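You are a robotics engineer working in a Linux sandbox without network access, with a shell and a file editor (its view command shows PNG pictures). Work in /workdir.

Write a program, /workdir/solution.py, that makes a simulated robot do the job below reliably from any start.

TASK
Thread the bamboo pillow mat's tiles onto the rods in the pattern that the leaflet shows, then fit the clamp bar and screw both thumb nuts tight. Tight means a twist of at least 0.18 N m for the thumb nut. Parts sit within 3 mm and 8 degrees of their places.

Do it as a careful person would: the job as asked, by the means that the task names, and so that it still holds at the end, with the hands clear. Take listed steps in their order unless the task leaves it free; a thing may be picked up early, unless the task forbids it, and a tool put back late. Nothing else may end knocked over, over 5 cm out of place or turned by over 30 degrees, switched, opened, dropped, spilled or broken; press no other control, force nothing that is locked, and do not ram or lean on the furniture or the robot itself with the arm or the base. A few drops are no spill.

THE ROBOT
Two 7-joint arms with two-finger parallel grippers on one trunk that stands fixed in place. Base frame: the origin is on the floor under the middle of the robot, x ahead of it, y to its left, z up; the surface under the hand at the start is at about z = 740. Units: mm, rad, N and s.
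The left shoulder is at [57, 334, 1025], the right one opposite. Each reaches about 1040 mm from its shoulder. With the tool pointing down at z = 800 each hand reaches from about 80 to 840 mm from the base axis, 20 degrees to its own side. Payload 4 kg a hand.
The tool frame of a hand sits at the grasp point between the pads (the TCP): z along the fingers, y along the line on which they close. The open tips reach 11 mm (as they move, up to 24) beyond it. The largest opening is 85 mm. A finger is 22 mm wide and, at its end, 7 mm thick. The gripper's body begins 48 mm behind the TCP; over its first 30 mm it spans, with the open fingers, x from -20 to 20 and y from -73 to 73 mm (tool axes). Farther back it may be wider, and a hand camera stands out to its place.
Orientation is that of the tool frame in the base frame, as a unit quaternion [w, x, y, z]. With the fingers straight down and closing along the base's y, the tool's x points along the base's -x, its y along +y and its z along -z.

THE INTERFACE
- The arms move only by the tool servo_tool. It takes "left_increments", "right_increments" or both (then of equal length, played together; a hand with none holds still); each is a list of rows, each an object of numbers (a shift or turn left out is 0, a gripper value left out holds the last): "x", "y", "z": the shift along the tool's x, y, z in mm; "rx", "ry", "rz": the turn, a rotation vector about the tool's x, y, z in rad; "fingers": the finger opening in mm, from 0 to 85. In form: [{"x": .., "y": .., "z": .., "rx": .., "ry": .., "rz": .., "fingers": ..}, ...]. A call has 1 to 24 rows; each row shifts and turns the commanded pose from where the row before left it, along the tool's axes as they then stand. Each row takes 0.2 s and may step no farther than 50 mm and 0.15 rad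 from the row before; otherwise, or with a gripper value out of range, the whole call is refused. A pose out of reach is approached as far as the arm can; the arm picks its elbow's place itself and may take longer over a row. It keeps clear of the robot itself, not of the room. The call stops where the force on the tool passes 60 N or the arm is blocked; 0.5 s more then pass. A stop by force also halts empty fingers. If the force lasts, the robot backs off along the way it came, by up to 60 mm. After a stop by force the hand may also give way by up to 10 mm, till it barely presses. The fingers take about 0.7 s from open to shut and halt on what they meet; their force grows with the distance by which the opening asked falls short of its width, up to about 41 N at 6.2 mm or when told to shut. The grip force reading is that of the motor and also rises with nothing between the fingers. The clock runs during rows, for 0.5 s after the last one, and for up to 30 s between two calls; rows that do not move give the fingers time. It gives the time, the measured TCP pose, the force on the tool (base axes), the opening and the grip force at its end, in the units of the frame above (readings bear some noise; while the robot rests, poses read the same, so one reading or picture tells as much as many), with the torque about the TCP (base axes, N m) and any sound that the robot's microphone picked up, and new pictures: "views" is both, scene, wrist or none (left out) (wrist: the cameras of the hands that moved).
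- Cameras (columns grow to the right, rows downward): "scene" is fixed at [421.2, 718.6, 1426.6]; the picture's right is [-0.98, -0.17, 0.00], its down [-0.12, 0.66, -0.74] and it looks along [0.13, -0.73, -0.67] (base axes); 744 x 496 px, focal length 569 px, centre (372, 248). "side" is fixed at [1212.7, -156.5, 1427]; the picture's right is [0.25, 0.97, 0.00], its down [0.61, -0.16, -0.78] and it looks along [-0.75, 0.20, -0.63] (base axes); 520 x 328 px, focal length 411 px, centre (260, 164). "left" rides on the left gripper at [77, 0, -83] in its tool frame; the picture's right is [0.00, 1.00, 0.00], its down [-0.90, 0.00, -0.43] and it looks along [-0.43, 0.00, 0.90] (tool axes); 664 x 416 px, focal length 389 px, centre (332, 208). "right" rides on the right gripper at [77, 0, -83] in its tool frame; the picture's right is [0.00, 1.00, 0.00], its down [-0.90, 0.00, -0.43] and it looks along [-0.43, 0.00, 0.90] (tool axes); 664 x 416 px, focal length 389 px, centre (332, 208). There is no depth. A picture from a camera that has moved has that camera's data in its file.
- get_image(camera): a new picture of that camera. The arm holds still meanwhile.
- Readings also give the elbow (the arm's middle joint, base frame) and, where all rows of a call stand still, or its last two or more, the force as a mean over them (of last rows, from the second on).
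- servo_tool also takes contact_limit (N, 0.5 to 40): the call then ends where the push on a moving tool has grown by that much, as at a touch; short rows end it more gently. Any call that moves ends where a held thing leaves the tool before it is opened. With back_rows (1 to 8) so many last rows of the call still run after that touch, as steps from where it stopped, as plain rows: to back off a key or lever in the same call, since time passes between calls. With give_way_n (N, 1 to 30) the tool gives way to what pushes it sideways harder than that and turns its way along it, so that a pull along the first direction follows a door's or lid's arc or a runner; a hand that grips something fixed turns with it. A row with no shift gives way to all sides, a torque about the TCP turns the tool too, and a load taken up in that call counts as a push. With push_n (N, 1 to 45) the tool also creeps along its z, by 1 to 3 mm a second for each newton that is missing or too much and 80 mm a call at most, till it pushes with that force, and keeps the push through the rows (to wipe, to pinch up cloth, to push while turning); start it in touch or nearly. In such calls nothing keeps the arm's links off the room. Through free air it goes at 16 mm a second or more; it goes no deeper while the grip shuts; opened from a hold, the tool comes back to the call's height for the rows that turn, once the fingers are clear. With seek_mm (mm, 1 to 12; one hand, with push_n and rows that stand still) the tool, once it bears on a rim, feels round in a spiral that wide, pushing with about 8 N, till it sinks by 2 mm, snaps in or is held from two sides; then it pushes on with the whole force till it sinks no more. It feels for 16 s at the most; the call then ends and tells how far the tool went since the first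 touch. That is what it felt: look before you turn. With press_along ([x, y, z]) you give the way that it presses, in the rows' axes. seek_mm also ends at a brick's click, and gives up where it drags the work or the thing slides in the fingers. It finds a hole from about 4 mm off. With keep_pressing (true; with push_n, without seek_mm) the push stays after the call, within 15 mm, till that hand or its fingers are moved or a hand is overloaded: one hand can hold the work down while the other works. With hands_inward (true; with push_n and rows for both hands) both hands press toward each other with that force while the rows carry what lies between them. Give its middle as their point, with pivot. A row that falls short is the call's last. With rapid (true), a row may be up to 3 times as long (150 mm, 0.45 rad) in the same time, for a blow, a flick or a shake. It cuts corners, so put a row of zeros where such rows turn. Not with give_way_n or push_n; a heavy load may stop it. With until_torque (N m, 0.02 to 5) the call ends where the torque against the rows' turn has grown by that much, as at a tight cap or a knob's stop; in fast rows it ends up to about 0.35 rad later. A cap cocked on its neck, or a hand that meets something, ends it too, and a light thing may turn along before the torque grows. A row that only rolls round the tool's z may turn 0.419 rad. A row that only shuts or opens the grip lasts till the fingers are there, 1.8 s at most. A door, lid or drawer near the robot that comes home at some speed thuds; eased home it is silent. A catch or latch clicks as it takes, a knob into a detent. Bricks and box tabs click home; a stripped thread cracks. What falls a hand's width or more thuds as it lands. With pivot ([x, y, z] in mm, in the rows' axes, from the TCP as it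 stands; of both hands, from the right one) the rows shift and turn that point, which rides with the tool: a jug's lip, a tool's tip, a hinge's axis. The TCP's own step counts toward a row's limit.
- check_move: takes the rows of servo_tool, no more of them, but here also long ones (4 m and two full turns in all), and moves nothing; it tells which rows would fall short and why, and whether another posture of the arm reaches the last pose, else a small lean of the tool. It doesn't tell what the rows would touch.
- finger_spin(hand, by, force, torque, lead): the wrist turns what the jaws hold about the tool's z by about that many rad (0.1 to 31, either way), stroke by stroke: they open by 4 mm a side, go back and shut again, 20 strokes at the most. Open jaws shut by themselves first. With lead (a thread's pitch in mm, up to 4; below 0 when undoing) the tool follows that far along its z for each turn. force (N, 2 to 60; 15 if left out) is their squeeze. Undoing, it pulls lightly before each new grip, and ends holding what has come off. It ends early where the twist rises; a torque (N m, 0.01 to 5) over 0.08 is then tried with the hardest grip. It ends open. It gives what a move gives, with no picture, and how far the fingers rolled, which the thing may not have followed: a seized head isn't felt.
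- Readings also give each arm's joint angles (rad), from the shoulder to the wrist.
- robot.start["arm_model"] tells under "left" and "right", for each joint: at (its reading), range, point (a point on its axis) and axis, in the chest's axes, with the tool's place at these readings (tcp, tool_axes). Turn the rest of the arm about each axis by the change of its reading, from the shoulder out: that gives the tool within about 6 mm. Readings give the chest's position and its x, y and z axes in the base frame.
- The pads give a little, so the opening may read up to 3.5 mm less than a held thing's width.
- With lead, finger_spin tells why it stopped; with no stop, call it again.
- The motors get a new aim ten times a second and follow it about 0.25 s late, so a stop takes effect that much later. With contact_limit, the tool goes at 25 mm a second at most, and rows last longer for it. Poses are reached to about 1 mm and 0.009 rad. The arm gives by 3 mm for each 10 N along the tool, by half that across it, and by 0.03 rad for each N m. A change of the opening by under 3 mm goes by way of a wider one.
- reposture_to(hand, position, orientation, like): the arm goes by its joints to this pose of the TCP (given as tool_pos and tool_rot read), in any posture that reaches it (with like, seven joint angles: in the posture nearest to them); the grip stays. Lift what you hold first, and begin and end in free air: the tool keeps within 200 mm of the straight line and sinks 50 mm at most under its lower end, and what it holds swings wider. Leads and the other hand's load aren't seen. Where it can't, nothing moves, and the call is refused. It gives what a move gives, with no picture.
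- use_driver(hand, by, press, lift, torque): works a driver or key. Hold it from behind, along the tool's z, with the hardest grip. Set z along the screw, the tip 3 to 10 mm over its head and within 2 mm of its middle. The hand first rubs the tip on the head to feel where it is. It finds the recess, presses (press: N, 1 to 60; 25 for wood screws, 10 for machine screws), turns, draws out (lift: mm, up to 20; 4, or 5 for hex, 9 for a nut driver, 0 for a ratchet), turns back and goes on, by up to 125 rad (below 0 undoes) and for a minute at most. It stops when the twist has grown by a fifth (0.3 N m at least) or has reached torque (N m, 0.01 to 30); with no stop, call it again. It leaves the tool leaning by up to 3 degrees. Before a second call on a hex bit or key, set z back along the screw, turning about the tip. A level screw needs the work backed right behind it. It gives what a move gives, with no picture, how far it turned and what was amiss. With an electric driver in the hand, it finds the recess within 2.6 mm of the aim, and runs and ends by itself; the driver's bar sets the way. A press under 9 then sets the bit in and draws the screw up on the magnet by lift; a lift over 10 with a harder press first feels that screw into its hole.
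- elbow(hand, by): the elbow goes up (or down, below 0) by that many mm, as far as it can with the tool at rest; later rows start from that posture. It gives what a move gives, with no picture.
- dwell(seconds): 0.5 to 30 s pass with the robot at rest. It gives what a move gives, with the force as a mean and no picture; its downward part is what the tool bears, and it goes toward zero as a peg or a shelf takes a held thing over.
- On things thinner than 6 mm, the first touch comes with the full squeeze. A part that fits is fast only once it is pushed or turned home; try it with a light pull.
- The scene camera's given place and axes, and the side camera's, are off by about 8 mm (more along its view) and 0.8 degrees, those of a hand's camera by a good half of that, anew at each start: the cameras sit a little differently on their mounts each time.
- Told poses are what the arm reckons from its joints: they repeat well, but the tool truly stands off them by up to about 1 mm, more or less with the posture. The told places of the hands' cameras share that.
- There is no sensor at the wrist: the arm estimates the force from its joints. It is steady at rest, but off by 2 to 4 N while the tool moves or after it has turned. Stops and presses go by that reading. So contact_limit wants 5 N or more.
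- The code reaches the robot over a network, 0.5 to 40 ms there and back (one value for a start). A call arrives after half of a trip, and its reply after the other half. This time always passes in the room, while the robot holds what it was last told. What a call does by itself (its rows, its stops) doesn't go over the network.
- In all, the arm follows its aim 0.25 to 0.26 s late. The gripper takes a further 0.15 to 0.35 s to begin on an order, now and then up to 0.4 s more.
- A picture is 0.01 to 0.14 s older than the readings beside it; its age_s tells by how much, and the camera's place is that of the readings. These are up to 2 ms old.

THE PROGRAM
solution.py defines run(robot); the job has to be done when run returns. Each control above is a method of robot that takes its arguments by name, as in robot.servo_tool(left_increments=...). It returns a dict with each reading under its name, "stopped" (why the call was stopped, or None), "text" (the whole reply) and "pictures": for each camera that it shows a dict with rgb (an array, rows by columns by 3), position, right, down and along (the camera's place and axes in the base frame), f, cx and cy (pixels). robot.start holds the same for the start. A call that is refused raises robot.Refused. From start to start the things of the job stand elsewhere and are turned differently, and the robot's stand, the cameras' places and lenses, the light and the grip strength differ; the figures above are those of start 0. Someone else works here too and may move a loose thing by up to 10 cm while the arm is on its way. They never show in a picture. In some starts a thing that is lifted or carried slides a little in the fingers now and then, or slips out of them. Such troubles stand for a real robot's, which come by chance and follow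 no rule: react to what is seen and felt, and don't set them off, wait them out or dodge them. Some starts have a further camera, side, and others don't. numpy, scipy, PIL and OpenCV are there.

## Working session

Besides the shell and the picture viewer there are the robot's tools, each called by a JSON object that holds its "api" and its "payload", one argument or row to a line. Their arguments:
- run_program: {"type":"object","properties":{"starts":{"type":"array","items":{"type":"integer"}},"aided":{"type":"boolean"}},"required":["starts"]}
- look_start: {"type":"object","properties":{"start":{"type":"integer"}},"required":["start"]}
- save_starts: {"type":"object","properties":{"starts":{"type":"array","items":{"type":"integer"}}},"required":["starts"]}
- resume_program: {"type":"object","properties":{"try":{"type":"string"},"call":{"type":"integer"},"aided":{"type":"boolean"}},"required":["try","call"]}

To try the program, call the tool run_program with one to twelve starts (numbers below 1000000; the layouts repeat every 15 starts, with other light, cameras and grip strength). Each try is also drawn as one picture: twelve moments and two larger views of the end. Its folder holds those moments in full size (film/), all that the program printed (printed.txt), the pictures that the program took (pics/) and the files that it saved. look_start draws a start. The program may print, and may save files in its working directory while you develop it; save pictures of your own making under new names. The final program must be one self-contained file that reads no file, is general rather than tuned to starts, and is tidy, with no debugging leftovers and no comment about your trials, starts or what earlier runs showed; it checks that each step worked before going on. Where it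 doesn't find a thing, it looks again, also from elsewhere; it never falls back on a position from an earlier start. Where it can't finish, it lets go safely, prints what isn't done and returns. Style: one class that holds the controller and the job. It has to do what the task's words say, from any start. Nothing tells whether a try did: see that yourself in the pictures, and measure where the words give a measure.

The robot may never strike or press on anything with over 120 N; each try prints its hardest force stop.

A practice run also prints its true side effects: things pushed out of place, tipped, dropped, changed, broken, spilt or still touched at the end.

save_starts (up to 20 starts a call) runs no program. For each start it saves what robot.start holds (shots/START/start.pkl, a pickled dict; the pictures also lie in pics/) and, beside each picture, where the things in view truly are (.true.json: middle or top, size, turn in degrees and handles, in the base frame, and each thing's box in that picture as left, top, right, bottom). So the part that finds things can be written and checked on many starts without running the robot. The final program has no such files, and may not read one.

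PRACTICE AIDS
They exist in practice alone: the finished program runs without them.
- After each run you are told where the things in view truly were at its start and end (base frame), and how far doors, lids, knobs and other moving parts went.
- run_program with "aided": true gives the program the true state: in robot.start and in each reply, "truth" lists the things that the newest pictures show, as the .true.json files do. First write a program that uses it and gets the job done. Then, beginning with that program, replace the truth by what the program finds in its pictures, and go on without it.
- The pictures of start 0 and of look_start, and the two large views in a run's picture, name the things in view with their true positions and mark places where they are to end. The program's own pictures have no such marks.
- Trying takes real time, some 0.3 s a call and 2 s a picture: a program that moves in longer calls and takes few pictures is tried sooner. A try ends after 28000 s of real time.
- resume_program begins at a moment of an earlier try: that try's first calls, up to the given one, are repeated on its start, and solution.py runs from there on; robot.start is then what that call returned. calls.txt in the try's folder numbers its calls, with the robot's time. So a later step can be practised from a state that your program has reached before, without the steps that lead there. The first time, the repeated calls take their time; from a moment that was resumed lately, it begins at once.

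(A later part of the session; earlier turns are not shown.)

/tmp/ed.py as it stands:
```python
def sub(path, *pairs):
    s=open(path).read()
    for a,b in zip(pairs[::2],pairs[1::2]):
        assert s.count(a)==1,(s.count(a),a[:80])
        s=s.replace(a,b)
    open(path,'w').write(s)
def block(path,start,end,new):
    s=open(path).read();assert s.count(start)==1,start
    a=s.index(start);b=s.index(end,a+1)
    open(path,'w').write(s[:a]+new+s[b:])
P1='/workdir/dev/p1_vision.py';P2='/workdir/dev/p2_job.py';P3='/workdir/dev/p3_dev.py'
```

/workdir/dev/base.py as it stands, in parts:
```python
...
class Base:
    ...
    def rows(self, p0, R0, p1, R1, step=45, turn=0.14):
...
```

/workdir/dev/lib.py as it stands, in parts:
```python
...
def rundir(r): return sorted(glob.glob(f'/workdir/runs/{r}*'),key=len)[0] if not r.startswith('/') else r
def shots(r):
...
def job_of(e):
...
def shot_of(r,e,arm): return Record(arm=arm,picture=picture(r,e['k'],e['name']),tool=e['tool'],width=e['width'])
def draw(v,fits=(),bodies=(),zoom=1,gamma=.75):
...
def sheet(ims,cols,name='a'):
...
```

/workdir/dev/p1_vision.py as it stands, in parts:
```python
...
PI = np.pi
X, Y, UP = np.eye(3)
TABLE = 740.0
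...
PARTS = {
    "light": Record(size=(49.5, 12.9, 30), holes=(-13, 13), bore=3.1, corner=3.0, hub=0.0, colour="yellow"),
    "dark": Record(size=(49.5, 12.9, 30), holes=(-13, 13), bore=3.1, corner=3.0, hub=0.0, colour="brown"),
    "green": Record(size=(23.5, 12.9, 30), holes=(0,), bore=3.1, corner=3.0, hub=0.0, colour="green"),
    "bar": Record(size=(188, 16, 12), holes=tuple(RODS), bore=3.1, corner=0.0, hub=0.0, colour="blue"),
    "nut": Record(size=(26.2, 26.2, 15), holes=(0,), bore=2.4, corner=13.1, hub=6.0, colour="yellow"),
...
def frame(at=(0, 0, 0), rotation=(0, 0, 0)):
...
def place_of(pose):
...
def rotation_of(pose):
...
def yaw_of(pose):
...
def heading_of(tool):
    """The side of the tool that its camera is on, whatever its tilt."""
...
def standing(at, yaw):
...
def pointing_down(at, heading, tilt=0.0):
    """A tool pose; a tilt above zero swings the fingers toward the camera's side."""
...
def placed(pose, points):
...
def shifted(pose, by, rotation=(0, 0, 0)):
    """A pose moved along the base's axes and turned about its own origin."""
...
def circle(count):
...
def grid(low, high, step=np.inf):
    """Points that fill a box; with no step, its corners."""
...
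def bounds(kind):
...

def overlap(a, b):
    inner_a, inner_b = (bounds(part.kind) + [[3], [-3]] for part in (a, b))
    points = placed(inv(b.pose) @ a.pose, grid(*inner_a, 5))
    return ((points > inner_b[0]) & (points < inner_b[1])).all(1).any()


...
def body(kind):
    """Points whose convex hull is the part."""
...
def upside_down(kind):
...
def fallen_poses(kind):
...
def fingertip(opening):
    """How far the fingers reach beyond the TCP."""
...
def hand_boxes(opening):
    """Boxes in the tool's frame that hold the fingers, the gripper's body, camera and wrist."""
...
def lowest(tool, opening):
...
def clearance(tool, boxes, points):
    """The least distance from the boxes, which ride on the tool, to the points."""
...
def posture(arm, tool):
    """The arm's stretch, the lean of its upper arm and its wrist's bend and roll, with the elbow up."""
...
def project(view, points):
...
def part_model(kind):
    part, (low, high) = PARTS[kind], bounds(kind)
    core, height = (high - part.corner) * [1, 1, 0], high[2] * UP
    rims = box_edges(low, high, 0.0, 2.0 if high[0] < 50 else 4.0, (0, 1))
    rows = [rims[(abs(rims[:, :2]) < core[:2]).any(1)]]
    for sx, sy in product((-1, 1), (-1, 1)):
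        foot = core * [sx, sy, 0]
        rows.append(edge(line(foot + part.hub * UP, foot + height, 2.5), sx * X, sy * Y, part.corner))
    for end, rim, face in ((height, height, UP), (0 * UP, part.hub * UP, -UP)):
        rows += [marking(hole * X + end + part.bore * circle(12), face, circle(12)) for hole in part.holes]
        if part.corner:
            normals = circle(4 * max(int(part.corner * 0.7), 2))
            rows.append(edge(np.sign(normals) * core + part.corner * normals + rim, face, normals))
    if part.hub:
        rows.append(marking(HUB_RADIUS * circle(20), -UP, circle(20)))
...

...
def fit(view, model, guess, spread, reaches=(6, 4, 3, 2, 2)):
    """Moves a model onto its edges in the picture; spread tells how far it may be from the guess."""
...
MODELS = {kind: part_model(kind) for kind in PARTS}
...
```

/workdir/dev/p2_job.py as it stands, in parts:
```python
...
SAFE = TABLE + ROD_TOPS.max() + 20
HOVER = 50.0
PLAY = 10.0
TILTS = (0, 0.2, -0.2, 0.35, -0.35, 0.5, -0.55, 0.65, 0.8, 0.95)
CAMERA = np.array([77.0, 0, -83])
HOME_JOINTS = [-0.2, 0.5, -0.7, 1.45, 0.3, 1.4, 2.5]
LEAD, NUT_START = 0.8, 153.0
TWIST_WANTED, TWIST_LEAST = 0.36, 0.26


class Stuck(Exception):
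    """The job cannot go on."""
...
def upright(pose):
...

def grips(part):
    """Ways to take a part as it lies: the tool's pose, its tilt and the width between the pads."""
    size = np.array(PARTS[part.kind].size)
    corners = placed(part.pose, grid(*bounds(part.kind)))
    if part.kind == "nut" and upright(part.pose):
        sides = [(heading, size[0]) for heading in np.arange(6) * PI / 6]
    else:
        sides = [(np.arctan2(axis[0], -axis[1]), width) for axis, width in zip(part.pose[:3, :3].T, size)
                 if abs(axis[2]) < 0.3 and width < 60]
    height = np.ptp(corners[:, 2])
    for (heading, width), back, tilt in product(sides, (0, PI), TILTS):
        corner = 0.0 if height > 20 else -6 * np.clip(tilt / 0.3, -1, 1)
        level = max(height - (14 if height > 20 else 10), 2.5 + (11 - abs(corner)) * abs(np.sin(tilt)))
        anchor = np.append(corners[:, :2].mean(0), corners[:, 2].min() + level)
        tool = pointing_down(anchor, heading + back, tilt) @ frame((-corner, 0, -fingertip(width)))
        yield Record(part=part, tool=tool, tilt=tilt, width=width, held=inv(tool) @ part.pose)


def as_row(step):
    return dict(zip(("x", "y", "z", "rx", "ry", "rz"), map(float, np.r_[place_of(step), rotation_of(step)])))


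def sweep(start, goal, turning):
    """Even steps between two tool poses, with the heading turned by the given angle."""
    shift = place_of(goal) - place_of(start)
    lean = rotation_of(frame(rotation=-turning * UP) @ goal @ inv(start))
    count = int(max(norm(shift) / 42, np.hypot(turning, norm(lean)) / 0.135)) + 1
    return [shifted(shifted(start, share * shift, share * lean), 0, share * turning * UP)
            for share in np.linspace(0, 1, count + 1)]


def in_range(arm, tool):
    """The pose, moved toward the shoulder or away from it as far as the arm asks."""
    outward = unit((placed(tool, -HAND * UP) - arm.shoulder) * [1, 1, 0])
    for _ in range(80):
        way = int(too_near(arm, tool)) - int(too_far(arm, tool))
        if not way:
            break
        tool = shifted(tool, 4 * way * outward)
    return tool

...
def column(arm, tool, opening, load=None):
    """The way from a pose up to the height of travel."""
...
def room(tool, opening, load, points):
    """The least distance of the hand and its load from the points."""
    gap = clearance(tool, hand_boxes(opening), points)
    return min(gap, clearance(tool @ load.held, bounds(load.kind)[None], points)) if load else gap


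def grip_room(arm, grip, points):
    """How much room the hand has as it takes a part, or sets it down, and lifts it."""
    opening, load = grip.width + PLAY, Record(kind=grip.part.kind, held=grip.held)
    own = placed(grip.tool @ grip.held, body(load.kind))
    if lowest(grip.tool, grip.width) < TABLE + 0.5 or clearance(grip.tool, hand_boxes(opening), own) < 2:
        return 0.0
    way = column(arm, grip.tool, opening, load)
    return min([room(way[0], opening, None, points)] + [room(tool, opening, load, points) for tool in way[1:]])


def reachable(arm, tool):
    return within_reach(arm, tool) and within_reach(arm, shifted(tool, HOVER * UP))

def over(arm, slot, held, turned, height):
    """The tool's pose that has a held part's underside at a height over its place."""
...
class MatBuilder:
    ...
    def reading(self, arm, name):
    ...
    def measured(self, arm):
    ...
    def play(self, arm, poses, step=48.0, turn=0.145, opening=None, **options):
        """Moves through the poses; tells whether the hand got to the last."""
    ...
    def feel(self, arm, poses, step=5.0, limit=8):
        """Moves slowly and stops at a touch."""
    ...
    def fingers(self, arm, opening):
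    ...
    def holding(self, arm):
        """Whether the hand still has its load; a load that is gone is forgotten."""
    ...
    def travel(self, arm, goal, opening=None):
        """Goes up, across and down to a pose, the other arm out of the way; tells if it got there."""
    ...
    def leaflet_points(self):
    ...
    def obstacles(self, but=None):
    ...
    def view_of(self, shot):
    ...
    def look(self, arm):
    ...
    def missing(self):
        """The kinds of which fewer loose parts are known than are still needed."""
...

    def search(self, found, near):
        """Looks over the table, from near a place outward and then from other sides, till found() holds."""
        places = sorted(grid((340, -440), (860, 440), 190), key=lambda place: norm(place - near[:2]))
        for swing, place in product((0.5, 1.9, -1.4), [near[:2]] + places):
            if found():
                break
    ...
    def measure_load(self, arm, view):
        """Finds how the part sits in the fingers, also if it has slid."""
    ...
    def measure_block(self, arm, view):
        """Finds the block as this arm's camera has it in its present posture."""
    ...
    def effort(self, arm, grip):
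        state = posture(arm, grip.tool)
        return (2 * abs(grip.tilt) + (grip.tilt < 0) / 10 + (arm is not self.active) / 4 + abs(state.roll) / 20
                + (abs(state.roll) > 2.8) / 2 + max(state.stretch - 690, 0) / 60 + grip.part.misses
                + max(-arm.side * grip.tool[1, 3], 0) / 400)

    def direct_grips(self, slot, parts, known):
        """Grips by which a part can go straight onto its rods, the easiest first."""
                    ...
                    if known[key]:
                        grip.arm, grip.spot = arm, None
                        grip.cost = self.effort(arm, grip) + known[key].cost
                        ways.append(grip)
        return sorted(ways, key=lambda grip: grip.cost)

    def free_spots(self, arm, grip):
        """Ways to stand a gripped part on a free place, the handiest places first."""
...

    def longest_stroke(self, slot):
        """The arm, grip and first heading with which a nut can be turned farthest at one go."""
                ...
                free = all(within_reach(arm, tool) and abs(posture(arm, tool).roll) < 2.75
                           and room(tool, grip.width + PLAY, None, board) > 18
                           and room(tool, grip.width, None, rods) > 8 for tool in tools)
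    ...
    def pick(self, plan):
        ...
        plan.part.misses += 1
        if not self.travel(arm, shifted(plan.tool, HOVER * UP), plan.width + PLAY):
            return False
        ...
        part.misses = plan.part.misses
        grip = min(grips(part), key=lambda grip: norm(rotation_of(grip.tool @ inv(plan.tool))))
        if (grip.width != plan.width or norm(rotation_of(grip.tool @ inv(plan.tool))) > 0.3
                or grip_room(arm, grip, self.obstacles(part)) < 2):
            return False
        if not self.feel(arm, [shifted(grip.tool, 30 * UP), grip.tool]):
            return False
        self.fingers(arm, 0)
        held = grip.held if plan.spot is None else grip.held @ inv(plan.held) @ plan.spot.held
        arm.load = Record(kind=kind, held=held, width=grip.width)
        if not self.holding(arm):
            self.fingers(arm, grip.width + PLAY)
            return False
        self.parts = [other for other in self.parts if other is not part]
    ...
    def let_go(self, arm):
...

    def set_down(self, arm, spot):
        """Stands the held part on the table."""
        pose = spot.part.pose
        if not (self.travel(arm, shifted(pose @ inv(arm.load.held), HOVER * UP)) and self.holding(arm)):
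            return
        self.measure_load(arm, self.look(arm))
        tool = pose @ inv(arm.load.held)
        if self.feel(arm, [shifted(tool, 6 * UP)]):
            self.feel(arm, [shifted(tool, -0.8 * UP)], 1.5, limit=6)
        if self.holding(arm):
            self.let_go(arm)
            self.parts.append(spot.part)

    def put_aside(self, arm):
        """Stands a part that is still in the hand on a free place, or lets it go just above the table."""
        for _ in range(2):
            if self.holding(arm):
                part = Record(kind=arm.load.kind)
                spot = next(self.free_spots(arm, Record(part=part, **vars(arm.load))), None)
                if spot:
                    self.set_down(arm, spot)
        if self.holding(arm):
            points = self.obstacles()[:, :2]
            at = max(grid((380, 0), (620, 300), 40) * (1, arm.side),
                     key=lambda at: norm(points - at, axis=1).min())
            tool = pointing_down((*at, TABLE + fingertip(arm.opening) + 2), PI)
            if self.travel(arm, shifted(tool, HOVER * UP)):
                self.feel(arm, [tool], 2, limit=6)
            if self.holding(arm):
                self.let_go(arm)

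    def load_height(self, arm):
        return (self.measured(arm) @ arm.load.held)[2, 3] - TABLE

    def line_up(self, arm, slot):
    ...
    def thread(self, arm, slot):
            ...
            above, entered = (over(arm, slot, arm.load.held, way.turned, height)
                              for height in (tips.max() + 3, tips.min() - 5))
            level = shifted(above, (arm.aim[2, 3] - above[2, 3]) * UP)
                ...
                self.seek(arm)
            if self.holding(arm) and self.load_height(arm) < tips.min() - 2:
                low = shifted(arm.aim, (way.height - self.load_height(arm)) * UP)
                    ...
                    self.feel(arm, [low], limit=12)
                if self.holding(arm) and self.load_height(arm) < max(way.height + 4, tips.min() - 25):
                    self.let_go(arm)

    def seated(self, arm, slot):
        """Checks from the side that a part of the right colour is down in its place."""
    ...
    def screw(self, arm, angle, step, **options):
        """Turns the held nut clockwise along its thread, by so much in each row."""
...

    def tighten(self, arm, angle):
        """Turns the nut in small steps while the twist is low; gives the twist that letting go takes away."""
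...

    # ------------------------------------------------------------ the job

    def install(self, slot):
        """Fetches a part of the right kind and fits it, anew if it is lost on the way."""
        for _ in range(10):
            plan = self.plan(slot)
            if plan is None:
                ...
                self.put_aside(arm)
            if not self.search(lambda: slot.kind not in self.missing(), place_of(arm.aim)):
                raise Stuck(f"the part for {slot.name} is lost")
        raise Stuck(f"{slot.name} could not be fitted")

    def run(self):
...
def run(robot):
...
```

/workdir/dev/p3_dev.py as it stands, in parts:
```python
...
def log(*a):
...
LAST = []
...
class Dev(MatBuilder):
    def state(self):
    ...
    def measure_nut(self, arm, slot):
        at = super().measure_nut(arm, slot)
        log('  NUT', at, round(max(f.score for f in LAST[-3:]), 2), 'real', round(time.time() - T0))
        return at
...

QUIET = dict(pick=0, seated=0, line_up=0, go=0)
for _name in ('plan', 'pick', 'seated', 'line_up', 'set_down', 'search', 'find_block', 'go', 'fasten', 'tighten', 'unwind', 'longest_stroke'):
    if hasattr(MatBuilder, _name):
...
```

```bash
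cd /workdir && cat > /tmp/e2.py <<'E'
exec(open('/tmp/ed.py').read())
sub(P2,
'''CAMERA = np''','''SKEWS = (0, 0.25, -0.25, 0.5, -0.5)
CAMERA = np''',
'''TWIST_WANTED, TWIST_LEAST = 0.36, 0.26
''','''TWIST_WANTED, TWIST_LEAST = 0.4, 0.27
WRIST_GIVE = 0.03
''')
block(P2,'def grips(part):','def as_row',
'''def grips(part):
    """Ways to take a part as it lies. A slender one can be taken askew: the pads then turn it square."""
    shape, corners = PARTS[part.kind], placed(part.pose, grid(*bounds(part.kind)))
    height = np.ptp(corners[:, 2]) - shape.hub * (part.pose[2, 2] < -0.9)
    depth = 14 if height > 20 else 5.5 if part.kind == "bar" and not upright(part.pose) else 10
    across = [(np.arctan2(axis[0], -axis[1]), width) for axis, width in zip(part.pose[:3, :3].T, shape.size)
              if abs(axis[2]) < 0.3]
    if part.kind == "nut" and abs(part.pose[2, 2]) > 0.9:
        sides = [(*across[0], turn, 0) for turn in np.arange(12) * PI / 12]
    else:
        length = max(width for _, width in across)
        sides = [(heading, width, skew, skew) for (heading, width), skew in product(across, SKEWS)
                 if width < 60 and (skew == 0 or length > 3 * width)]
    for (heading, width, turn, skew), back, tilt in product(sides, (0, PI), TILTS):
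        corner = 0.0 if height > 20 else -6 * np.clip(tilt / 0.3, -1, 1)
        level = max(height - depth, 2.5 + (11 - abs(corner)) * abs(np.sin(tilt)))
        anchor = np.append(corners[:, :2].mean(0), corners[:, 2].min() + level)
        square, tool = (pointing_down(anchor, heading + back + extra, tilt) @ frame((-corner, 0, -fingertip(width)))
                        for extra in (0, turn))
        yield Record(part=part, tool=tool, tilt=tilt, skew=skew, width=width, held=inv(square) @ part.pose,
                     opening=width + 48 * abs(skew) + PLAY)


def same_grip(a, b):
    holes = a.held[:3, 2] @ b.held[:3, 2]
    return ((a.tilt, a.skew, a.width) == (b.tilt, b.skew, b.width)
            and (holes if a.part.kind == "nut" else abs(holes)) > 0.9
            and norm(rotation_of(a.tool @ inv(b.tool))) < (0.14 if a.part.kind == "nut" else 0.3))


def righting(part):
    """Ways to set a part down so that it ends upright, or nearer to that.

    Each gives its pose as it is let go, its pose at rest and how far the fingers open. The bar
    is leant past its balance, and a nut that is upside down first goes onto its rim.
    """
    level = np.eye(4)
    if part.kind == "bar" and not upright(part.pose):
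        edge_at = bounds("bar")[0, 1] * Y
        return [(frame(edge_at, 0.77 * X) @ frame(-edge_at), level, PLAY / 2)]
    if part.kind != "nut":
        return [(level, level, PLAY), (upside_down(part.kind), level, PLAY)]
    return [(pose, pose, PLAY) for pose in (fallen_poses("nut") if part.pose[2, 2] < -0.9 else [level])]


def as_it_lies(part):
    poses = [np.eye(4), upside_down(part.kind)] + fallen_poses(part.kind)
    pose = max(poses, key=lambda pose: pose[2, :3] @ part.pose[2, :3])
    return [(pose, pose, PLAY)]


''')
block(P2,'def grip_room(','def reachable',
'''def grip_room(arm, grip, points):
    """How much room the hand has as it takes a part, or sets it down, and lifts it."""
    load = Record(kind=grip.part.kind, held=grip.held)
    own = placed(grip.tool @ grip.held, body(load.kind))
    if lowest(grip.tool, grip.width) < TABLE + 0.5 or clearance(grip.tool, hand_boxes(grip.opening), own) < 2:
        return 0.0
    way = column(arm, grip.tool, grip.opening, load)
    return min([room(way[0], grip.opening, load if grip.skew else None, points)]
               + [room(tool, grip.opening, load, points) for tool in way[1:]])


''')
sub(P2,
'''    def search(self, found, near):
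        """Looks over the table, from near a place outward and then from other sides, till found() holds."""
        places = sorted(grid((340, -440), (860, 440), 190), key=lambda place: norm(place - near[:2]))
        for swing, place in product((0.5, 1.9, -1.4), [near[:2]] + places):
''','''    def search(self, found, near, most=None):
        """Looks over the table, from near a place outward and then from other sides, till found() holds."""
        places = sorted(grid((340, -440), (860, 440), 190), key=lambda place: norm(place - near[:2]))
        for swing, place in list(product((0.5, 1.9, -1.4), [near[:2]] + places))[:most]:
''',
'''        return (2 * abs(grip.tilt) + (grip.tilt < 0) / 10 + (arm is not self.active) / 4 + abs(state.roll) / 20
                + (abs(state.roll) > 2.8) / 2 + max(state.stretch - 690, 0) / 60 + grip.part.misses
                + max(-arm.side * grip.tool[1, 3], 0) / 400)
''','''        return (2 * abs(grip.tilt) + (grip.tilt < 0) / 10 + 6 * abs(grip.skew) + (arm is not self.active) / 4
                + abs(state.roll) / 20 + (abs(state.roll) > 2.8) / 2 + max(state.stretch - 690, 0) / 60
                + max(-arm.side * grip.tool[1, 3], 0) / 400 + grip.part.misses)
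''')
block(P2,'    def free_spots(','    def longest_stroke',
'''    def free_spots(self, grip, ways):
        """Free places to set a gripped part down on in one of some ways, the handiest first."""
        def spot(at, yaw, way):
            (pose, rest, play), ground = way, standing(at, yaw)
            part = Record(kind=grip.part.kind, pose=ground @ rest, score=1.5, misses=0)
            return Record(part=part, pose=ground @ pose, tool=ground @ pose @ inv(grip.held), held=grip.held,
                          width=grip.width, opening=grip.width + play, skew=0)

        arm, points = grip.arm, self.obstacles(grip.part)
        best = np.array([500, np.clip(self.block[1, 3], -100, 100)])
        ways = [way for way in ways if spot(best, 0, way).tool[2, 2] < -0.4
                and grip_room(arm, spot(best, 0, way), points[:0])]
        for at in sorted(grid((340, -320), (660, 320), 40), key=lambda at: norm(at - best)) if ways else ():
            if norm(points[:, :2] - at, axis=1).min() < 55:
                continue
            for yaw, way in product(np.arange(8) * PI / 4, ways):
                down = spot(at, yaw, way)
                if (reachable(arm, down.tool) and posture(arm, down.tool).bend > 0.5
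                        and grip_room(arm, down, points) > 15):
                    yield down

    def relay_spot(self, slot, grip, ways, known):
        """A place for a gripped part; one that ends upright must be able to go onto its rods from there."""
        points = self.obstacles(grip.part)
        for down in self.free_spots(grip, ways):
            onward = self.direct_grips(slot, [down.part], known)[:2]
            if not upright(down.part.pose) or any(grip_room(way.arm, way, points) > 15 for way in onward):
                return down
        return None

    def plan(self, slot):
        """Chooses a part, an arm and a grip; a part that cannot go straight on is first righted or moved."""
        parts, known = [part for part in self.parts if part.kind == slot.kind], {}
        points = {id(part): self.obstacles(part) for part in parts}
        direct = self.direct_grips(slot, parts, known)
        indirect = [Record(**vars(grip), arm=arm) for part in parts for grip in grips(part)
                    for arm in self.arms if reachable(arm, grip.tool)]
        indirect.sort(key=lambda grip: self.effort(grip.arm, grip))
        rooms = {}
        for least, (choice, ways) in product((7.0, 3.0, 1.5), ((direct, None), (indirect, righting),
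                                                               (indirect, as_it_lies))):
            for grip in choice:
                if id(grip) not in rooms:
                    rooms[id(grip)] = grip_room(grip.arm, grip, points[id(grip.part)])
                if rooms[id(grip)] > least:
                    grip.spot = ways and self.relay_spot(slot, grip, ways(grip.part), known)
                    if grip.spot or not ways:
                        return grip
        return None

''')
sub(P2,'''                        grip.arm, grip.spot = arm, None
                        grip.cost = self.effort(arm, grip) + known[key].cost
''','''                        grip.arm, grip.cost = arm, self.effort(arm, grip) + known[key].cost
''',
'''room(tool, grip.width + PLAY, None, board) > 18''','''room(tool, grip.opening, None, board) > 18''',
'''shifted(plan.tool, HOVER * UP), plan.width + PLAY)''','''shifted(plan.tool, HOVER * UP), plan.opening)''',
'''        grip = min(grips(part), key=lambda grip: norm(rotation_of(grip.tool @ inv(plan.tool))))
        if (grip.width != plan.width or norm(rotation_of(grip.tool @ inv(plan.tool))) > 0.3
                or grip_room(arm, grip, self.obstacles(part)) < 2):
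            return False
''','''        grip = next((grip for grip in grips(part) if same_grip(grip, plan)), None)
        if not grip or grip_room(arm, grip, self.obstacles(part)) < 1:
            return False
''',
'''        held = grip.held if plan.spot is None else grip.held @ inv(plan.held) @ plan.spot.held
        arm.load = Record(kind=kind, held=held, width=grip.width)
        if not self.holding(arm):
            self.fingers(arm, grip.width + PLAY)
''','''        arm.load = Record(kind=kind, held=plan.held, width=grip.width)
        if not self.holding(arm):
            self.fingers(arm, grip.opening)
''')
block(P2,'    def set_down(','    def load_height',
'''    def set_down(self, arm, spot):
        """Sets the held part on the table and draws the fingers back from it."""
        if not (self.travel(arm, shifted(spot.pose @ inv(arm.load.held), HOVER * UP)) and self.holding(arm)):
            return
        self.measure_load(arm, self.look(arm))
        tool = spot.pose @ inv(arm.load.held)
        if self.feel(arm, [shifted(tool, 6 * UP)]):
            self.feel(arm, [shifted(tool, -1.2 * UP)], 1.5, limit=6)
        if self.holding(arm):
            self.fingers(arm, spot.opening)
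            arm.load = None
            self.play(arm, [arm.aim @ frame((0, 0, -18))], 4)
            self.parts.append(spot.part)

    def put_aside(self, arm):
        """Sets a part that is still in the hand on a free place, or lets it go just above the table."""
        for _ in range(2):
            if self.holding(arm):
                part = Record(kind=arm.load.kind, pose=arm.aim @ arm.load.held)
                grip = Record(arm=arm, part=part, **vars(arm.load))
                spot = next(self.free_spots(grip, as_it_lies(part)), None)
                if spot:
                    self.set_down(arm, spot)
        if self.holding(arm):
            points = self.obstacles()[:, :2]
            at = max(grid((380, 0), (620, 300), 40) * (1, arm.side),
                     key=lambda at: norm(points - at, axis=1).min())
            tool = pointing_down((*at, TABLE + fingertip(arm.opening) + 2), PI)
            if self.travel(arm, shifted(tool, HOVER * UP)):
                self.feel(arm, [tool], 2, limit=6)
            if self.holding(arm):
                self.let_go(arm)

''')
sub(P2,'''(tips.max() + 3, tips.min() - 5))''','''(tips.max() + 3, tips.min() - 10))''',
'''self.load_height(arm) < tips.min() - 2:''','''self.load_height(arm) < tips.min() - 5:''',
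'''tips.min() - 25):
                    self.let_go(arm)
''','''tips.min() - 25):
                    self.let_go(arm)
                    return
''')
block(P2,'    def tighten(','    # ------------------------------------------------------------ the job',
'''    def release_twist(self, arm):
        """Opens the fingers; gives the twist that was on the nut, by the torque and by the wrist's spring."""
        twist, pose = self.twist(arm), self.measured(arm)
        self.fingers(arm, arm.load.width + PLAY)
        spring = rotation_of(pose @ inv(self.measured(arm)))[2]
        return (twist - self.twist(arm) + spring / WRIST_GIVE) / 2

    def tighten(self, arm, angle):
        """Turns the nut in small steps till it resists or forces the pads apart; tells if it is tight."""
        slack, narrowest, tight = self.twist(arm), self.reading(arm, "width"), False
        for _ in range(int(angle / 0.05)):
            self.screw(arm, 0.05, 0.05)
            narrowest = min(narrowest, self.reading(arm, "width"))
            if self.twist(arm) - slack > TWIST_WANTED or self.reading(arm, "width") > narrowest + 0.5:
                tight = self.release_twist(arm) > TWIST_LEAST
                if tight:
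                    break
                slack = self.twist(arm)
                self.fingers(arm, 0)
                narrowest = self.reading(arm, "width")
        self.let_go(arm)
        return tight

    def measure_nut(self, arm, slot):
        """Where the fingers are to take the nut, in the block's frame; its rod may stand a little off."""
        view = self.look(arm)
        self.measure_block(arm, view)
        fits = [fit(view, MODELS["nut"], arm.block @ frame((slot.x, 0, z)), (0.7, 0.7, 3, 0.005, 0.005, 0.001))
                for z in np.linspace(slot.z, NUT_START, 3)]
        found = max(fits, key=lambda result: result.score)
        x, y, _ = place_of(inv(arm.block) @ found.pose) if found.score > 0.55 else (slot.x, 0, 0)
        return x, y, slot.z + 1.5

    def grip_nut(self, slot, stroke, opening):
        """Closes the fingers on the nut on its rod; tells whether it is there."""
        arm, grip = stroke.arm, stroke.grip
        for lift in (0, 15, 30):
            if not self.travel(arm, over(arm, slot, grip.held, stroke.turned, SAFE - TABLE - 2 + lift), grip.opening):
                continue
            nut = frame(self.measure_nut(arm, slot), stroke.turned * UP)
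            if self.feel(arm, [arm.block @ nut @ inv(grip.held)]):
                self.fingers(arm, opening)
                arm.load = Record(kind="nut", held=grip.held, width=grip.width)
                if self.holding(arm) and self.reading(arm, "width") > opening + 0.8:
                    return True
                arm.load = None
                self.fingers(arm, grip.opening)
        return False

    def fasten(self, slot):
        """Runs the nut down its rod stroke by stroke in a light grip, and tightens it in a hard one."""
        stroke = self.longest_stroke(slot)
        arm = stroke.arm
        for gap in [NUT_START - slot.z] + 5 * [LEAD]:
            for _ in range(int(np.ceil(2 * PI * gap / LEAD / stroke.angle))):
                if not self.grip_nut(slot, stroke, stroke.grip.width - 3):
                    return False
                self.screw(arm, stroke.angle, 0.24, rapid=True)
                self.let_go(arm)
            if not self.grip_nut(slot, stroke, 0):
                return False
            slot.done = self.tighten(arm, min(stroke.angle, 1.6))
            if slot.done:
                return True
        raise Stuck(f"{slot.name} does not get tight")

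''')
sub(P2,'''        for _ in range(10):
            plan = self.plan(slot)''','''        for _ in range(16):
            plan = self.plan(slot)''',
'''            if not self.search(lambda: slot.kind not in self.missing(), place_of(arm.aim)):
                raise Stuck(f"the part for {slot.name} is lost")
''','''            self.search(lambda: slot.kind not in self.missing(), place_of(arm.aim), 10)
''')
sub(P3,'''        log('  NUT', at, round(max(f.score for f in LAST[-3:]), 2), 'real', round(time.time() - T0))''',
'''        f = max(LAST[-3:], key=lambda f: f.score)
        log('  NUT', place_of(inv(arm.block) @ f.pose) if f.score > 0.55 else None, round(f.score, 2), 'real', round(time.time() - T0))''',
"'fasten', 'tighten',","'fasten', 'tighten', 'release_twist', 'put_aside',",
"QUIET = dict(pick=0,","QUIET = dict(pick=0,")
sub(P3,"'release_twist', 'put_aside',","'release_twist',")
E
python3 /tmp/e2.py && grep -n "def test\|^import\|^exec" dev/t1[0-7].py | head -20; head -30 dev/t15.py
```

```text
dev/t10.py:1:import pickle,numpy as np,cv2
dev/t11.py:1:import pickle,sys,time
dev/t11.py:4:exec(open('dev/p1_vision.py').read())
dev/t12.py:1:import pickle,numpy as np,sys
dev/t13.py:1:import pickle,numpy as np,cv2
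dev/t14.py:1:import pickle,time
dev/t14.py:2:exec(open('dev/p1_vision.py').read())
dev/t15.py:2:import io,contextlib
dev/t16.py:1:exec(open('dev/lib.py').read())
dev/t17.py:1:exec(open('/workdir/dev/lib.py').read())
src=open('dev/t14.py').read()
import io,contextlib
with contextlib.redirect_stdout(io.StringIO()): exec(src[:src.index('for i,kind in')])
def shape_fit(v,kind,pose,skip_pads):
    P=PARTS[kind];f=fit(v,MODELS[kind],pose,(5,2,10,.01,.2,.03));m=f.matches;p=m.points
    hd=np.min([np.hypot(p[:,0]-h,p[:,1]) for h in P.holes],0);hole=hd<3.2
    if skip_pads: m.weights=m.weights*~((abs(p[:,1])>6)&(p[:,2]>29)&(abs(p[:,0])<14))
    er,sl=misfit(v,m,f.pose,f.pose);g=sl[:,:3]
    hx=np.array(P.holes)[np.argmin([np.hypot(p[:,0]-h,p[:,1]) for h in P.holes],0)]
    rad=unit(np.c_[p[:,0]-hx,p[:,1],0*hx])
    core=bounds(kind)[1]-P.corner;cor=(abs(p[:,0])>core[0]+1e-6)&(abs(p[:,1])>core[1]+1e-6);cn=unit((p-np.sign(p)*core)*[1,1,0])
    B=np.c_[g[:,0]*np.sign(p[:,0])*~hole/2,g[:,1]*np.sign(p[:,1])*~hole/2,-g[:,2]*(p[:,2]<.1),(g*rad).sum(1)*hole,(g*(cn-np.sign(p)*[1,1,0])).sum(1)*cor]
    J=np.c_[sl,B];x=np.zeros(11);K=np.diag(1/np.square([5,5,10,.003,.003,.1,3,3,3,3,3]))*.1
    for _ in range(8):
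        w=m.weights/(1+((er+J@x)/.4)**2);x=-np.linalg.solve((J.T*w)@J+K,(J.T*w)@er)
    return place_of(f.pose@twist(x[:6])),x[6:],np.median(abs(er+J@x))
for i,kind in((24,'dark'),(34,'light')):
    _,v=mk(L[i],mount);F=find_parts(v)
    for q in F:
        if q.kind!='green':print('hover',q.kind,*shape_fit(v,q.kind,q.pose,False))
    p=min(F,key=lambda f:norm(place_of(f.pose)[:2]-place_of(tool(L[i]))[:2])).pose
    g0=inv(tool(L[i+2]))@p
    for j in range(1,6):
        e=L[i+j];v0,v=mk(e,mount);print(e['tag'],kind,*shape_fit(v0,kind,tool(e)@g0,j>1))
```

```bash
cd /workdir && cat > dev/chain.py <<'E'
exec(open('/workdir/dev/lib.py').read())
def ready(j):
    j.readings={}
    return j
def chain(j,slot,verbose=True):
    out=[]
    for _ in range(6):
        t=time.time();p=j.plan(slot)
        if p is None: out.append('NONE %.0fs'%(time.time()-t));return False,out
        out.append('%s t%.2f s%.2f w%.0f room%.1f'%(p.arm.name[0],p.tilt,p.skew,p.width,grip_room(p.arm,p,j.obstacles(p.part)))+(' ->%s up%s put%.2f'%(place_of(p.spot.pose)[:2].round(),p.spot.part.pose[2,:3].round(),np.arccos(-p.spot.tool[2,2])) if p.spot else '')+' %.0fs'%(time.time()-t))
        j.parts=[q for q in j.parts if q is not p.part];j.active=p.arm
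        if not p.spot: return True,out
        j.parts.append(p.spot.part)
    return False,out
if __name__=='__main__':
  for R in('014_start102','014_start103','014_start114'):
    j,arm=job_of(shots(R)[-1]);slot=[s for s in j.slots if not s.done][0]
    if R.endswith('103'): j.parts[0].pose=standing(place_of(j.parts[0].pose),0)@upside_down('nut')
    print(R,slot.name,[(p.kind,place_of(p.pose).round(),p.pose[2,:3].round()) for p in j.parts if p.kind==slot.kind])
    print(chain(j,slot))
E
python3 dev/chain.py
```

```text
014_start102 the clamp bar [('bar', array([480., -11., 749.]), array([-0.,  1.,  0.]))]
(True, ['r t0.00 s0.00 w12 room30.0 ->[484.  17.] up[0. 0. 1.] put0.80 0s', 'l t0.20 s0.00 w16 room30.0 0s'])
014_start103 the other thumb nut [('nut', array([785., 115., 755.]), array([ 0.,  0., -1.]))]
(False, ['NONE 1s'])
014_start114 tile 4 of row 4 [('dark', array([931., 287., 740.]), array([ 0., -0.,  1.]))]
(True, ['l t0.95 s0.25 w13 room20.5 ->[482.  19.] up[0. 0. 1.] put0.95 1s', 'r t0.00 s0.00 w13 room30.0 0s'])
```

```bash
cd /workdir && cat > /tmp/n4.py <<'E'
exec(open('/workdir/dev/lib.py').read())
R='014_start103';S={e['k']:e for e in shots(R)};ims=[]
for k in(525,678):
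    j,arm=job_of(S[k]);v=j.view_of(shot_of(R,S[k],arm));im=draw(v)
    for p in project(v,j.leaflet_points()): cv2.circle(im,tuple(p.astype(int)),1,(255,0,255),-1)
    ims.append(im)
sheet(ims,2)
j,arm=job_of(list(S.values())[-1]);p=j.parts[0];p.pose=standing(place_of(p.pose),0)@upside_down('nut')
print(place_of(inv(j.leaflet)@p.pose),place_of(j.leaflet),np.degrees(yaw_of(j.leaflet)))
pts=j.obstacles(p)
L=[(grip_room(a,g,pts),room(g.tool,g.opening,None,pts),a.name,g.tilt,round(np.degrees(heading_of(g.tool)))) for g in grips(p) for a in j.arms if reachable(a,g.tool)]
print(len(L),sorted(L)[::-1][:6],sorted(L,key=lambda l:-l[1])[:6])
E
python3 /tmp/n4.py | sed 's/np.float64//g'
```

```text
[ 17.1 226.5  15. ] [ 766.5 -111.1  740. ] -0.4687499999999999
85 [((1.2085908996856833), (8.460924963523338), 'left', 0.95, -75), ((1.2085908996856265), (4.591432730541307), 'left', 0.5, -75), ((1.2085908996856123), (6.651422789342397), 'left', 0.8, -75), ((1.2085908996856123), (4.59143273054142), 'left', 0.35, -75), ((1.2085908996855839), (4.591432730541534), 'left', -0.35, 105), ((1.208590899685527), (5.119746857696964), 'left', 0.65, -75)] [((1.2085908996856833), (8.460924963523338), 'left', 0.95, -75), ((1.2085908996856123), (6.651422789342397), 'left', 0.8, -75), ((1.208590899685527), (5.119746857696964), 'left', 0.65, -75), ((1.2085908996854986), (4.614076315860051), 'left', -0.55, 105), ((1.2085908996855839), (4.591432730541534), 'left', -0.35, 105), ((1.2085908996856123), (4.59143273054142), 'left', 0.35, -75)]
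```

View /workdir/v/a.png

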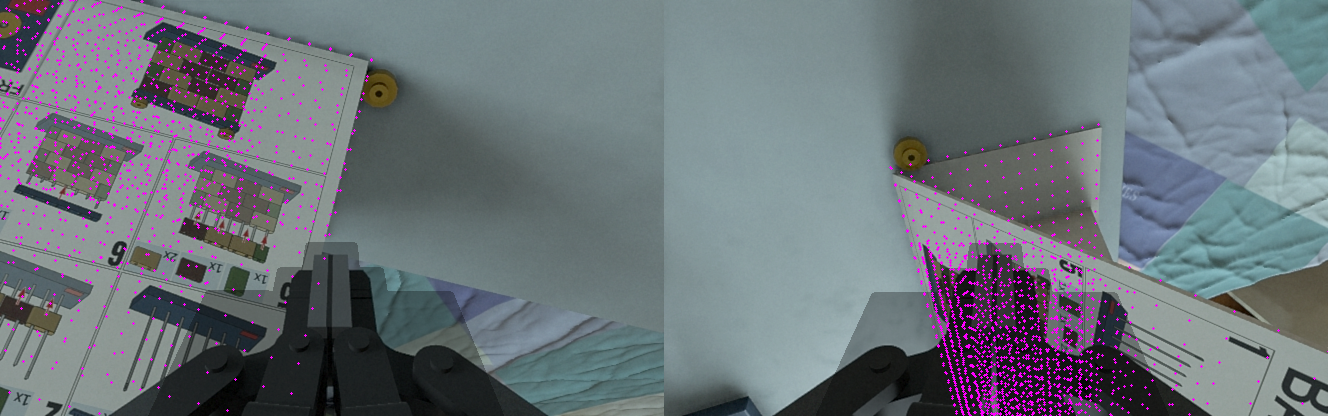

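```bash
cd /workdir && cat > /tmp/e3.py <<'E'
exec(open('/tmp/ed.py').read())
sub(P2,'''    """The least distance of the hand and its load from the points."""
    gap = clearance(tool, hand_boxes(opening), points)
    return min(gap, clearance(tool @ load.held, bounds(load.kind)[None], points)) if load else gap
''','''    """The least distance of the hand, and of its load's core, from the points."""
    gap = clearance(tool, hand_boxes(opening), points)
    return min(gap, clearance(tool @ load.held, core(load.kind)[None], points)) if load else gap
''')
sub(P1,'''def overlap(a, b):
    inner_a, inner_b = (bounds(part.kind) + [[3], [-3]] for part in (a, b))
    points = placed(inv(b.pose) @ a.pose, grid(*inner_a, 5))
    return ((points > inner_b[0]) & (points < inner_b[1])).all(1).any()
''','''def core(kind):
    return bounds(kind) + [[3], [-3]]


def overlap(a, b):
    points, (low, high) = placed(inv(b.pose) @ a.pose, grid(*core(a.kind), 5)), core(b.kind)
    return ((points > low) & (points < high)).all(1).any()
''',
'''    core, height = (high - part.corner) * [1, 1, 0], high[2] * UP''','''    flat, height = (high - part.corner) * [1, 1, 0], high[2] * UP''',
'''< core[:2]).any(1)]]''','''< flat[:2]).any(1)]]''',
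'''foot = core * [sx''','''foot = flat * [sx''',
'''np.sign(normals) * core + part''','''np.sign(normals) * flat + part''')
E
python3 /tmp/e3.py; python3 dev/chain.py | sed -n 4p; cat > dev/fall.py <<'E'
exec(open('/workdir/dev/chain.py').read().split("if __name__")[0])
rng=np.random.default_rng(int(sys.argv[1]));N=int(sys.argv[2])
runs=['014_start102','014_start103','014_start114','014_start6','014_start11','014_start107']
ok=0
for i in range(N):
    R=runs[i%6];ns=sorted(int(f.split('state')[-1][:-4]) for f in glob.glob(rundir(R)+'/state*.pkl'))
    j=state(R,ns[rng.integers(len(ns))] if rng.random()<.7 else ns[-1]);slot=[s for s in j.slots if not s.done][0];kind=slot.kind
    mine=[p for p in j.parts if p.kind==kind]
    src=mine[rng.integers(len(mine))];j.parts=[p for p in j.parts if p.kind!=kind]
    rests=[np.eye(4)]+fallen_poses(kind)*2+([upside_down(kind)] if kind=='nut' else [])
    pts=j.obstacles()
    while True:
        at=place_of(j.block)[:2]+rng.random()*(place_of(src.pose)-place_of(j.block))[:2]+rng.normal(0,60,2)
        p=Record(kind=kind,pose=standing(at,rng.random()*2*PI)@rests[rng.integers(len(rests))],score=1.5,misses=0)
        if clearance(p.pose,bounds(kind)[None],pts)>3: break
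    j.parts.append(p);c=clearance(p.pose,bounds(kind)[None],pts)
    good,out=chain(j,slot);ok+=good
    if not good or len(out)>3 or int(out[0].split()[-1][:-1])>8: print(R[9:],kind,at.round(),'yaw',round(np.degrees(yaw_of(p.pose))),p.pose[2,:3].round(),'gap %.0f'%c,'blk',place_of(inv(j.block)@p.pose)[:2].round(),'lf',place_of(inv(j.leaflet)@p.pose)[:2].round(),good,out,flush=True)
print(ok,N)
E
(python3 dev/fall.py 1 60 > /tmp/f1.txt & python3 dev/fall.py 2 60 > /tmp/f2.txt; wait); cut -c1-330 /tmp/f1.txt /tmp/f2.txt
```

```text
(True, ['l t0.80 s0.00 w26 room4.7 ->[452. -51.] up[ 0. -1. -0.] put0.77 1s', 'l t0.95 s0.00 w26 room30.0 ->[447. -56.] up[0. 0. 1.] put0.62 1s', 'r t0.00 s0.00 w26 room30.0 1s'])
102 bar [755.  81.] yaw -83 [0. 1. 0.] gap 8 blk [-47.  78.] lf [-164.   16.] False ['NONE 0s']
114 green [696. -77.] yaw -105 [-1.  0.  0.] gap 4 blk [66. 59.] lf [-179.  -89.] False ['NONE 1s']
58 60
11 nut [538.  13.] yaw 15 [ 0. -1. -0.] gap 16 blk [-119.   70.] lf [-212. -154.] False ['l t0.00 s0.00 w26 room9.9 ->[553. -26.] up[ 0. -1. -0.] put0.00 1s', 'l t0.00 s0.00 w15 room30.0 ->[553. -26.] up[ 0. -1. -0.] put0.00 1s', 'l t0.00 s0.00 w15 room30.0 ->[553. -26.] up[ 0. -1. -0.] put0.00 1s', 'l t0.00 s0.00 w15 room30.0 -
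102 light [760. -24.] yaw 115 [0. 1. 0.] gap 14 blk [65. 67.] lf [-179.  -96.] False ['NONE 0s']
107 nut [496.  31.] yaw -33 [ 0.  0. -1.] gap 30 blk [-23.  94.] lf [-373.  155.] False ['r t0.80 s0.00 w26 room19.9 ->[ 482. -177.] up[ 0. -1. -0.] put0.77 4s', 'r t0.00 s0.00 w15 room30.0 ->[ 482. -177.] up[ 0. -1. -0.] put0.00 1s', 'r t0.00 s0.00 w15 room30.0 ->[ 482. -177.] up[ 0. -1. -0.] put0.00 1s', 'r t0.00 s0.00 w15 roo
103 green [ 592. -192.] yaw -123 [-1.  0.  0.] gap 6 blk [-33.  64.] lf [-166.  -69.] False ['NONE 1s']
102 bar [764.  51.] yaw -98 [0. 1. 0.] gap 23 blk [-16.  88.] lf [-155.  -15.] False ['NONE 0s']
102 bar [614.  37.] yaw 98 [0. 0. 1.] gap 6 blk [ -0. -67.] lf [-310.  -27.] False ['NONE 3s']
54 60<string>:10: RuntimeWarning: invalid value encountered in arccos
<string>:10: RuntimeWarning: invalid value encountered in arccos
```

```bash
cd /workdir && cat > /tmp/e4.py <<'E'
exec(open('/tmp/ed.py').read())
sub(P2,'''def reachable(arm, tool):''','''def setting_down(grip, way, at, yaw):
    """How the hand stands as it sets a gripped part on the table in one of the ways of righting()."""
    (pose, rest, play), ground = way, standing(at, yaw)
    part = Record(kind=grip.part.kind, pose=ground @ rest, score=1.5, misses=0)
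    return Record(part=part, pose=ground @ pose, tool=ground @ pose @ inv(grip.held), held=grip.held,
                  width=grip.width, opening=grip.width + play, skew=0)


def possible(grip, ways):
    """Those ways of setting a part down in which the hand comes from above and stays off the table."""
    tools = [setting_down(grip, way, (0, 0), 0).tool for way in ways]
    return [way for way, tool in zip(ways, tools) if tool[2, 2] < -0.4 and lowest(tool, grip.width) > TABLE + 0.5]


def reachable(arm, tool):''')
block(P2,'    def free_spots(','    def plan(',
'''    def reachable_grips(self, parts):
        found = [Record(**vars(grip), arm=arm) for part in parts for grip in grips(part)
                 for arm in self.arms if reachable(arm, grip.tool)]
        return sorted(found, key=lambda grip: self.effort(grip.arm, grip))

    def free_spots(self, grip, ways):
        """Free places to set a gripped part down on in one of some ways, the handiest first."""
        arm, points, ways = grip.arm, self.obstacles(grip.part), possible(grip, ways)
        best = np.array([500, np.clip(self.block[1, 3], -100, 100)])
        for at in sorted(grid((340, -320), (660, 320), 40), key=lambda at: norm(at - best)):
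            if not ways or norm(points[:, :2] - at, axis=1).min() < 55:
                continue
            for yaw, way in product(np.arange(8) * PI / 4, ways):
                down = setting_down(grip, way, at, yaw)
                if (reachable(arm, down.tool) and posture(arm, down.tool).bend > 0.5
                        and grip_room(arm, down, points) > 15):
                    yield down

    def relay_spot(self, slot, grip, ways, known):
        """A place for a gripped part from which it can go onto its rods, or else be righted."""
        points = self.obstacles(grip.part)
        for down in self.free_spots(grip, ways):
            if upright(down.part.pose):
                onward = self.direct_grips(slot, [down.part], known)[:2]
            else:
                onward = [way for way in self.reachable_grips([down.part]) if possible(way, righting(down.part))]
            if any(grip_room(way.arm, way, points) > 15 for way in onward):
                return down
        return None

''')
sub(P2,'''        direct = self.direct_grips(slot, parts, known)
        indirect = [Record(**vars(grip), arm=arm) for part in parts for grip in grips(part)
                    for arm in self.arms if reachable(arm, grip.tool)]
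        indirect.sort(key=lambda grip: self.effort(grip.arm, grip))
        rooms = {}
''','''        direct, indirect, rooms = self.direct_grips(slot, parts, known), self.reachable_grips(parts), {}
''')
E
python3 /tmp/e4.py; python3 dev/chain.py | sed -n '2p;4p;6p';(python3 dev/fall.py 1 60 > /tmp/f1.txt 2>&1 & python3 dev/fall.py 2 60 > /tmp/f2.txt 2>&1; wait); cut -c1-330 /tmp/f1.txt /tmp/f2.txt; cat build.py
```

```text
(True, ['r t0.00 s0.00 w12 room30.0 ->[484.  17.] up[0. 0. 1.] put0.80 0s', 'l t0.20 s0.00 w16 room30.0 0s'])
(True, ['l t0.80 s0.00 w26 room4.7 ->[452. -51.] up[ 0. -1. -0.] put0.77 1s', 'l t0.95 s0.00 w26 room30.0 ->[447. -56.] up[0. 0. 1.] put0.62 1s', 'r t0.00 s0.00 w26 room30.0 1s'])
(True, ['l t0.95 s0.25 w13 room23.2 ->[482.  19.] up[0. 0. 1.] put0.95 1s', 'r t0.00 s0.00 w13 room30.0 0s'])
102 bar [755.  81.] yaw -83 [0. 1. 0.] gap 8 blk [-47.  78.] lf [-164.   16.] False ['NONE 1s']
<string>:10: RuntimeWarning: invalid value encountered in arccos
114 green [696. -77.] yaw -105 [-1.  0.  0.] gap 4 blk [66. 59.] lf [-179.  -89.] False ['NONE 0s']
58 60
102 light [760. -24.] yaw 115 [0. 1. 0.] gap 14 blk [65. 67.] lf [-179.  -96.] False ['NONE 0s']
<string>:10: RuntimeWarning: invalid value encountered in arccos
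103 green [ 592. -192.] yaw -123 [-1.  0.  0.] gap 6 blk [-33.  64.] lf [-166.  -69.] False ['NONE 1s']
102 bar [764.  51.] yaw -98 [0. 1. 0.] gap 23 blk [-16.  88.] lf [-155.  -15.] False ['NONE 0s']
102 bar [614.  37.] yaw 98 [0. 0. 1.] gap 6 blk [ -0. -67.] lf [-310.  -27.] False ['NONE 3s']
56 60
"""build.py final | dev [resume_state.pkl] [experiment.py]"""
import sys,os
s=open('dev/p1_vision.py').read()+open('dev/p2_job.py').read()
if sys.argv[1]=='dev':
    res=[os.path.abspath(a) for a in sys.argv[2:] if a.endswith('.pkl')]
    s+=open('dev/p3_dev.py').read()+f'\nRESUME = {res[0] if res else None!r}\n'
    for a in sys.argv[2:]:
        if a.endswith('.py'): s+=open(a).read()
open('solution.py','w').write(s);compile(s,'solution.py','exec')
```

```bash
cd /workdir && cat > dev/e6.py <<'E'


START = int(os.getcwd().split('start')[-1]) if 'start' in os.getcwd() else 0
RNG = np.random.default_rng(START)
PENDING = [False]
LIMIT = 5200


class Dropper(Dev):
    def install(self, slot):
        PENDING[0] = slot.kind in ('bar', 'nut') or RNG.random() < 0.55
        super().install(slot)

    def servo(self, arm, rows, aim, **options):
        if PENDING[0] and arm.load and not options and len(rows) > 8:
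            PENDING[0] = False
            k = int(RNG.integers(5, len(rows) - 1))
            rows[k]['fingers'] = arm.opening = arm.load.width + 14
            log('  DROP x ->', f'{k}/{len(rows)}')
        return super().servo(arm, rows, aim, **options)

    def fasten(self, slot):
        slot.done = True
        return True


def experiment(job):
    log('start', START)
    if 150 <= START < 200:
        job.__class__ = Dropper
    job.run()
E
python3 build.py dev dev/e6.py; free -m
```

```text
               total        used        free      shared  buff/cache   available
Mem:            3984         346        3574          13         289        3638
Swap:              0           0           0
```

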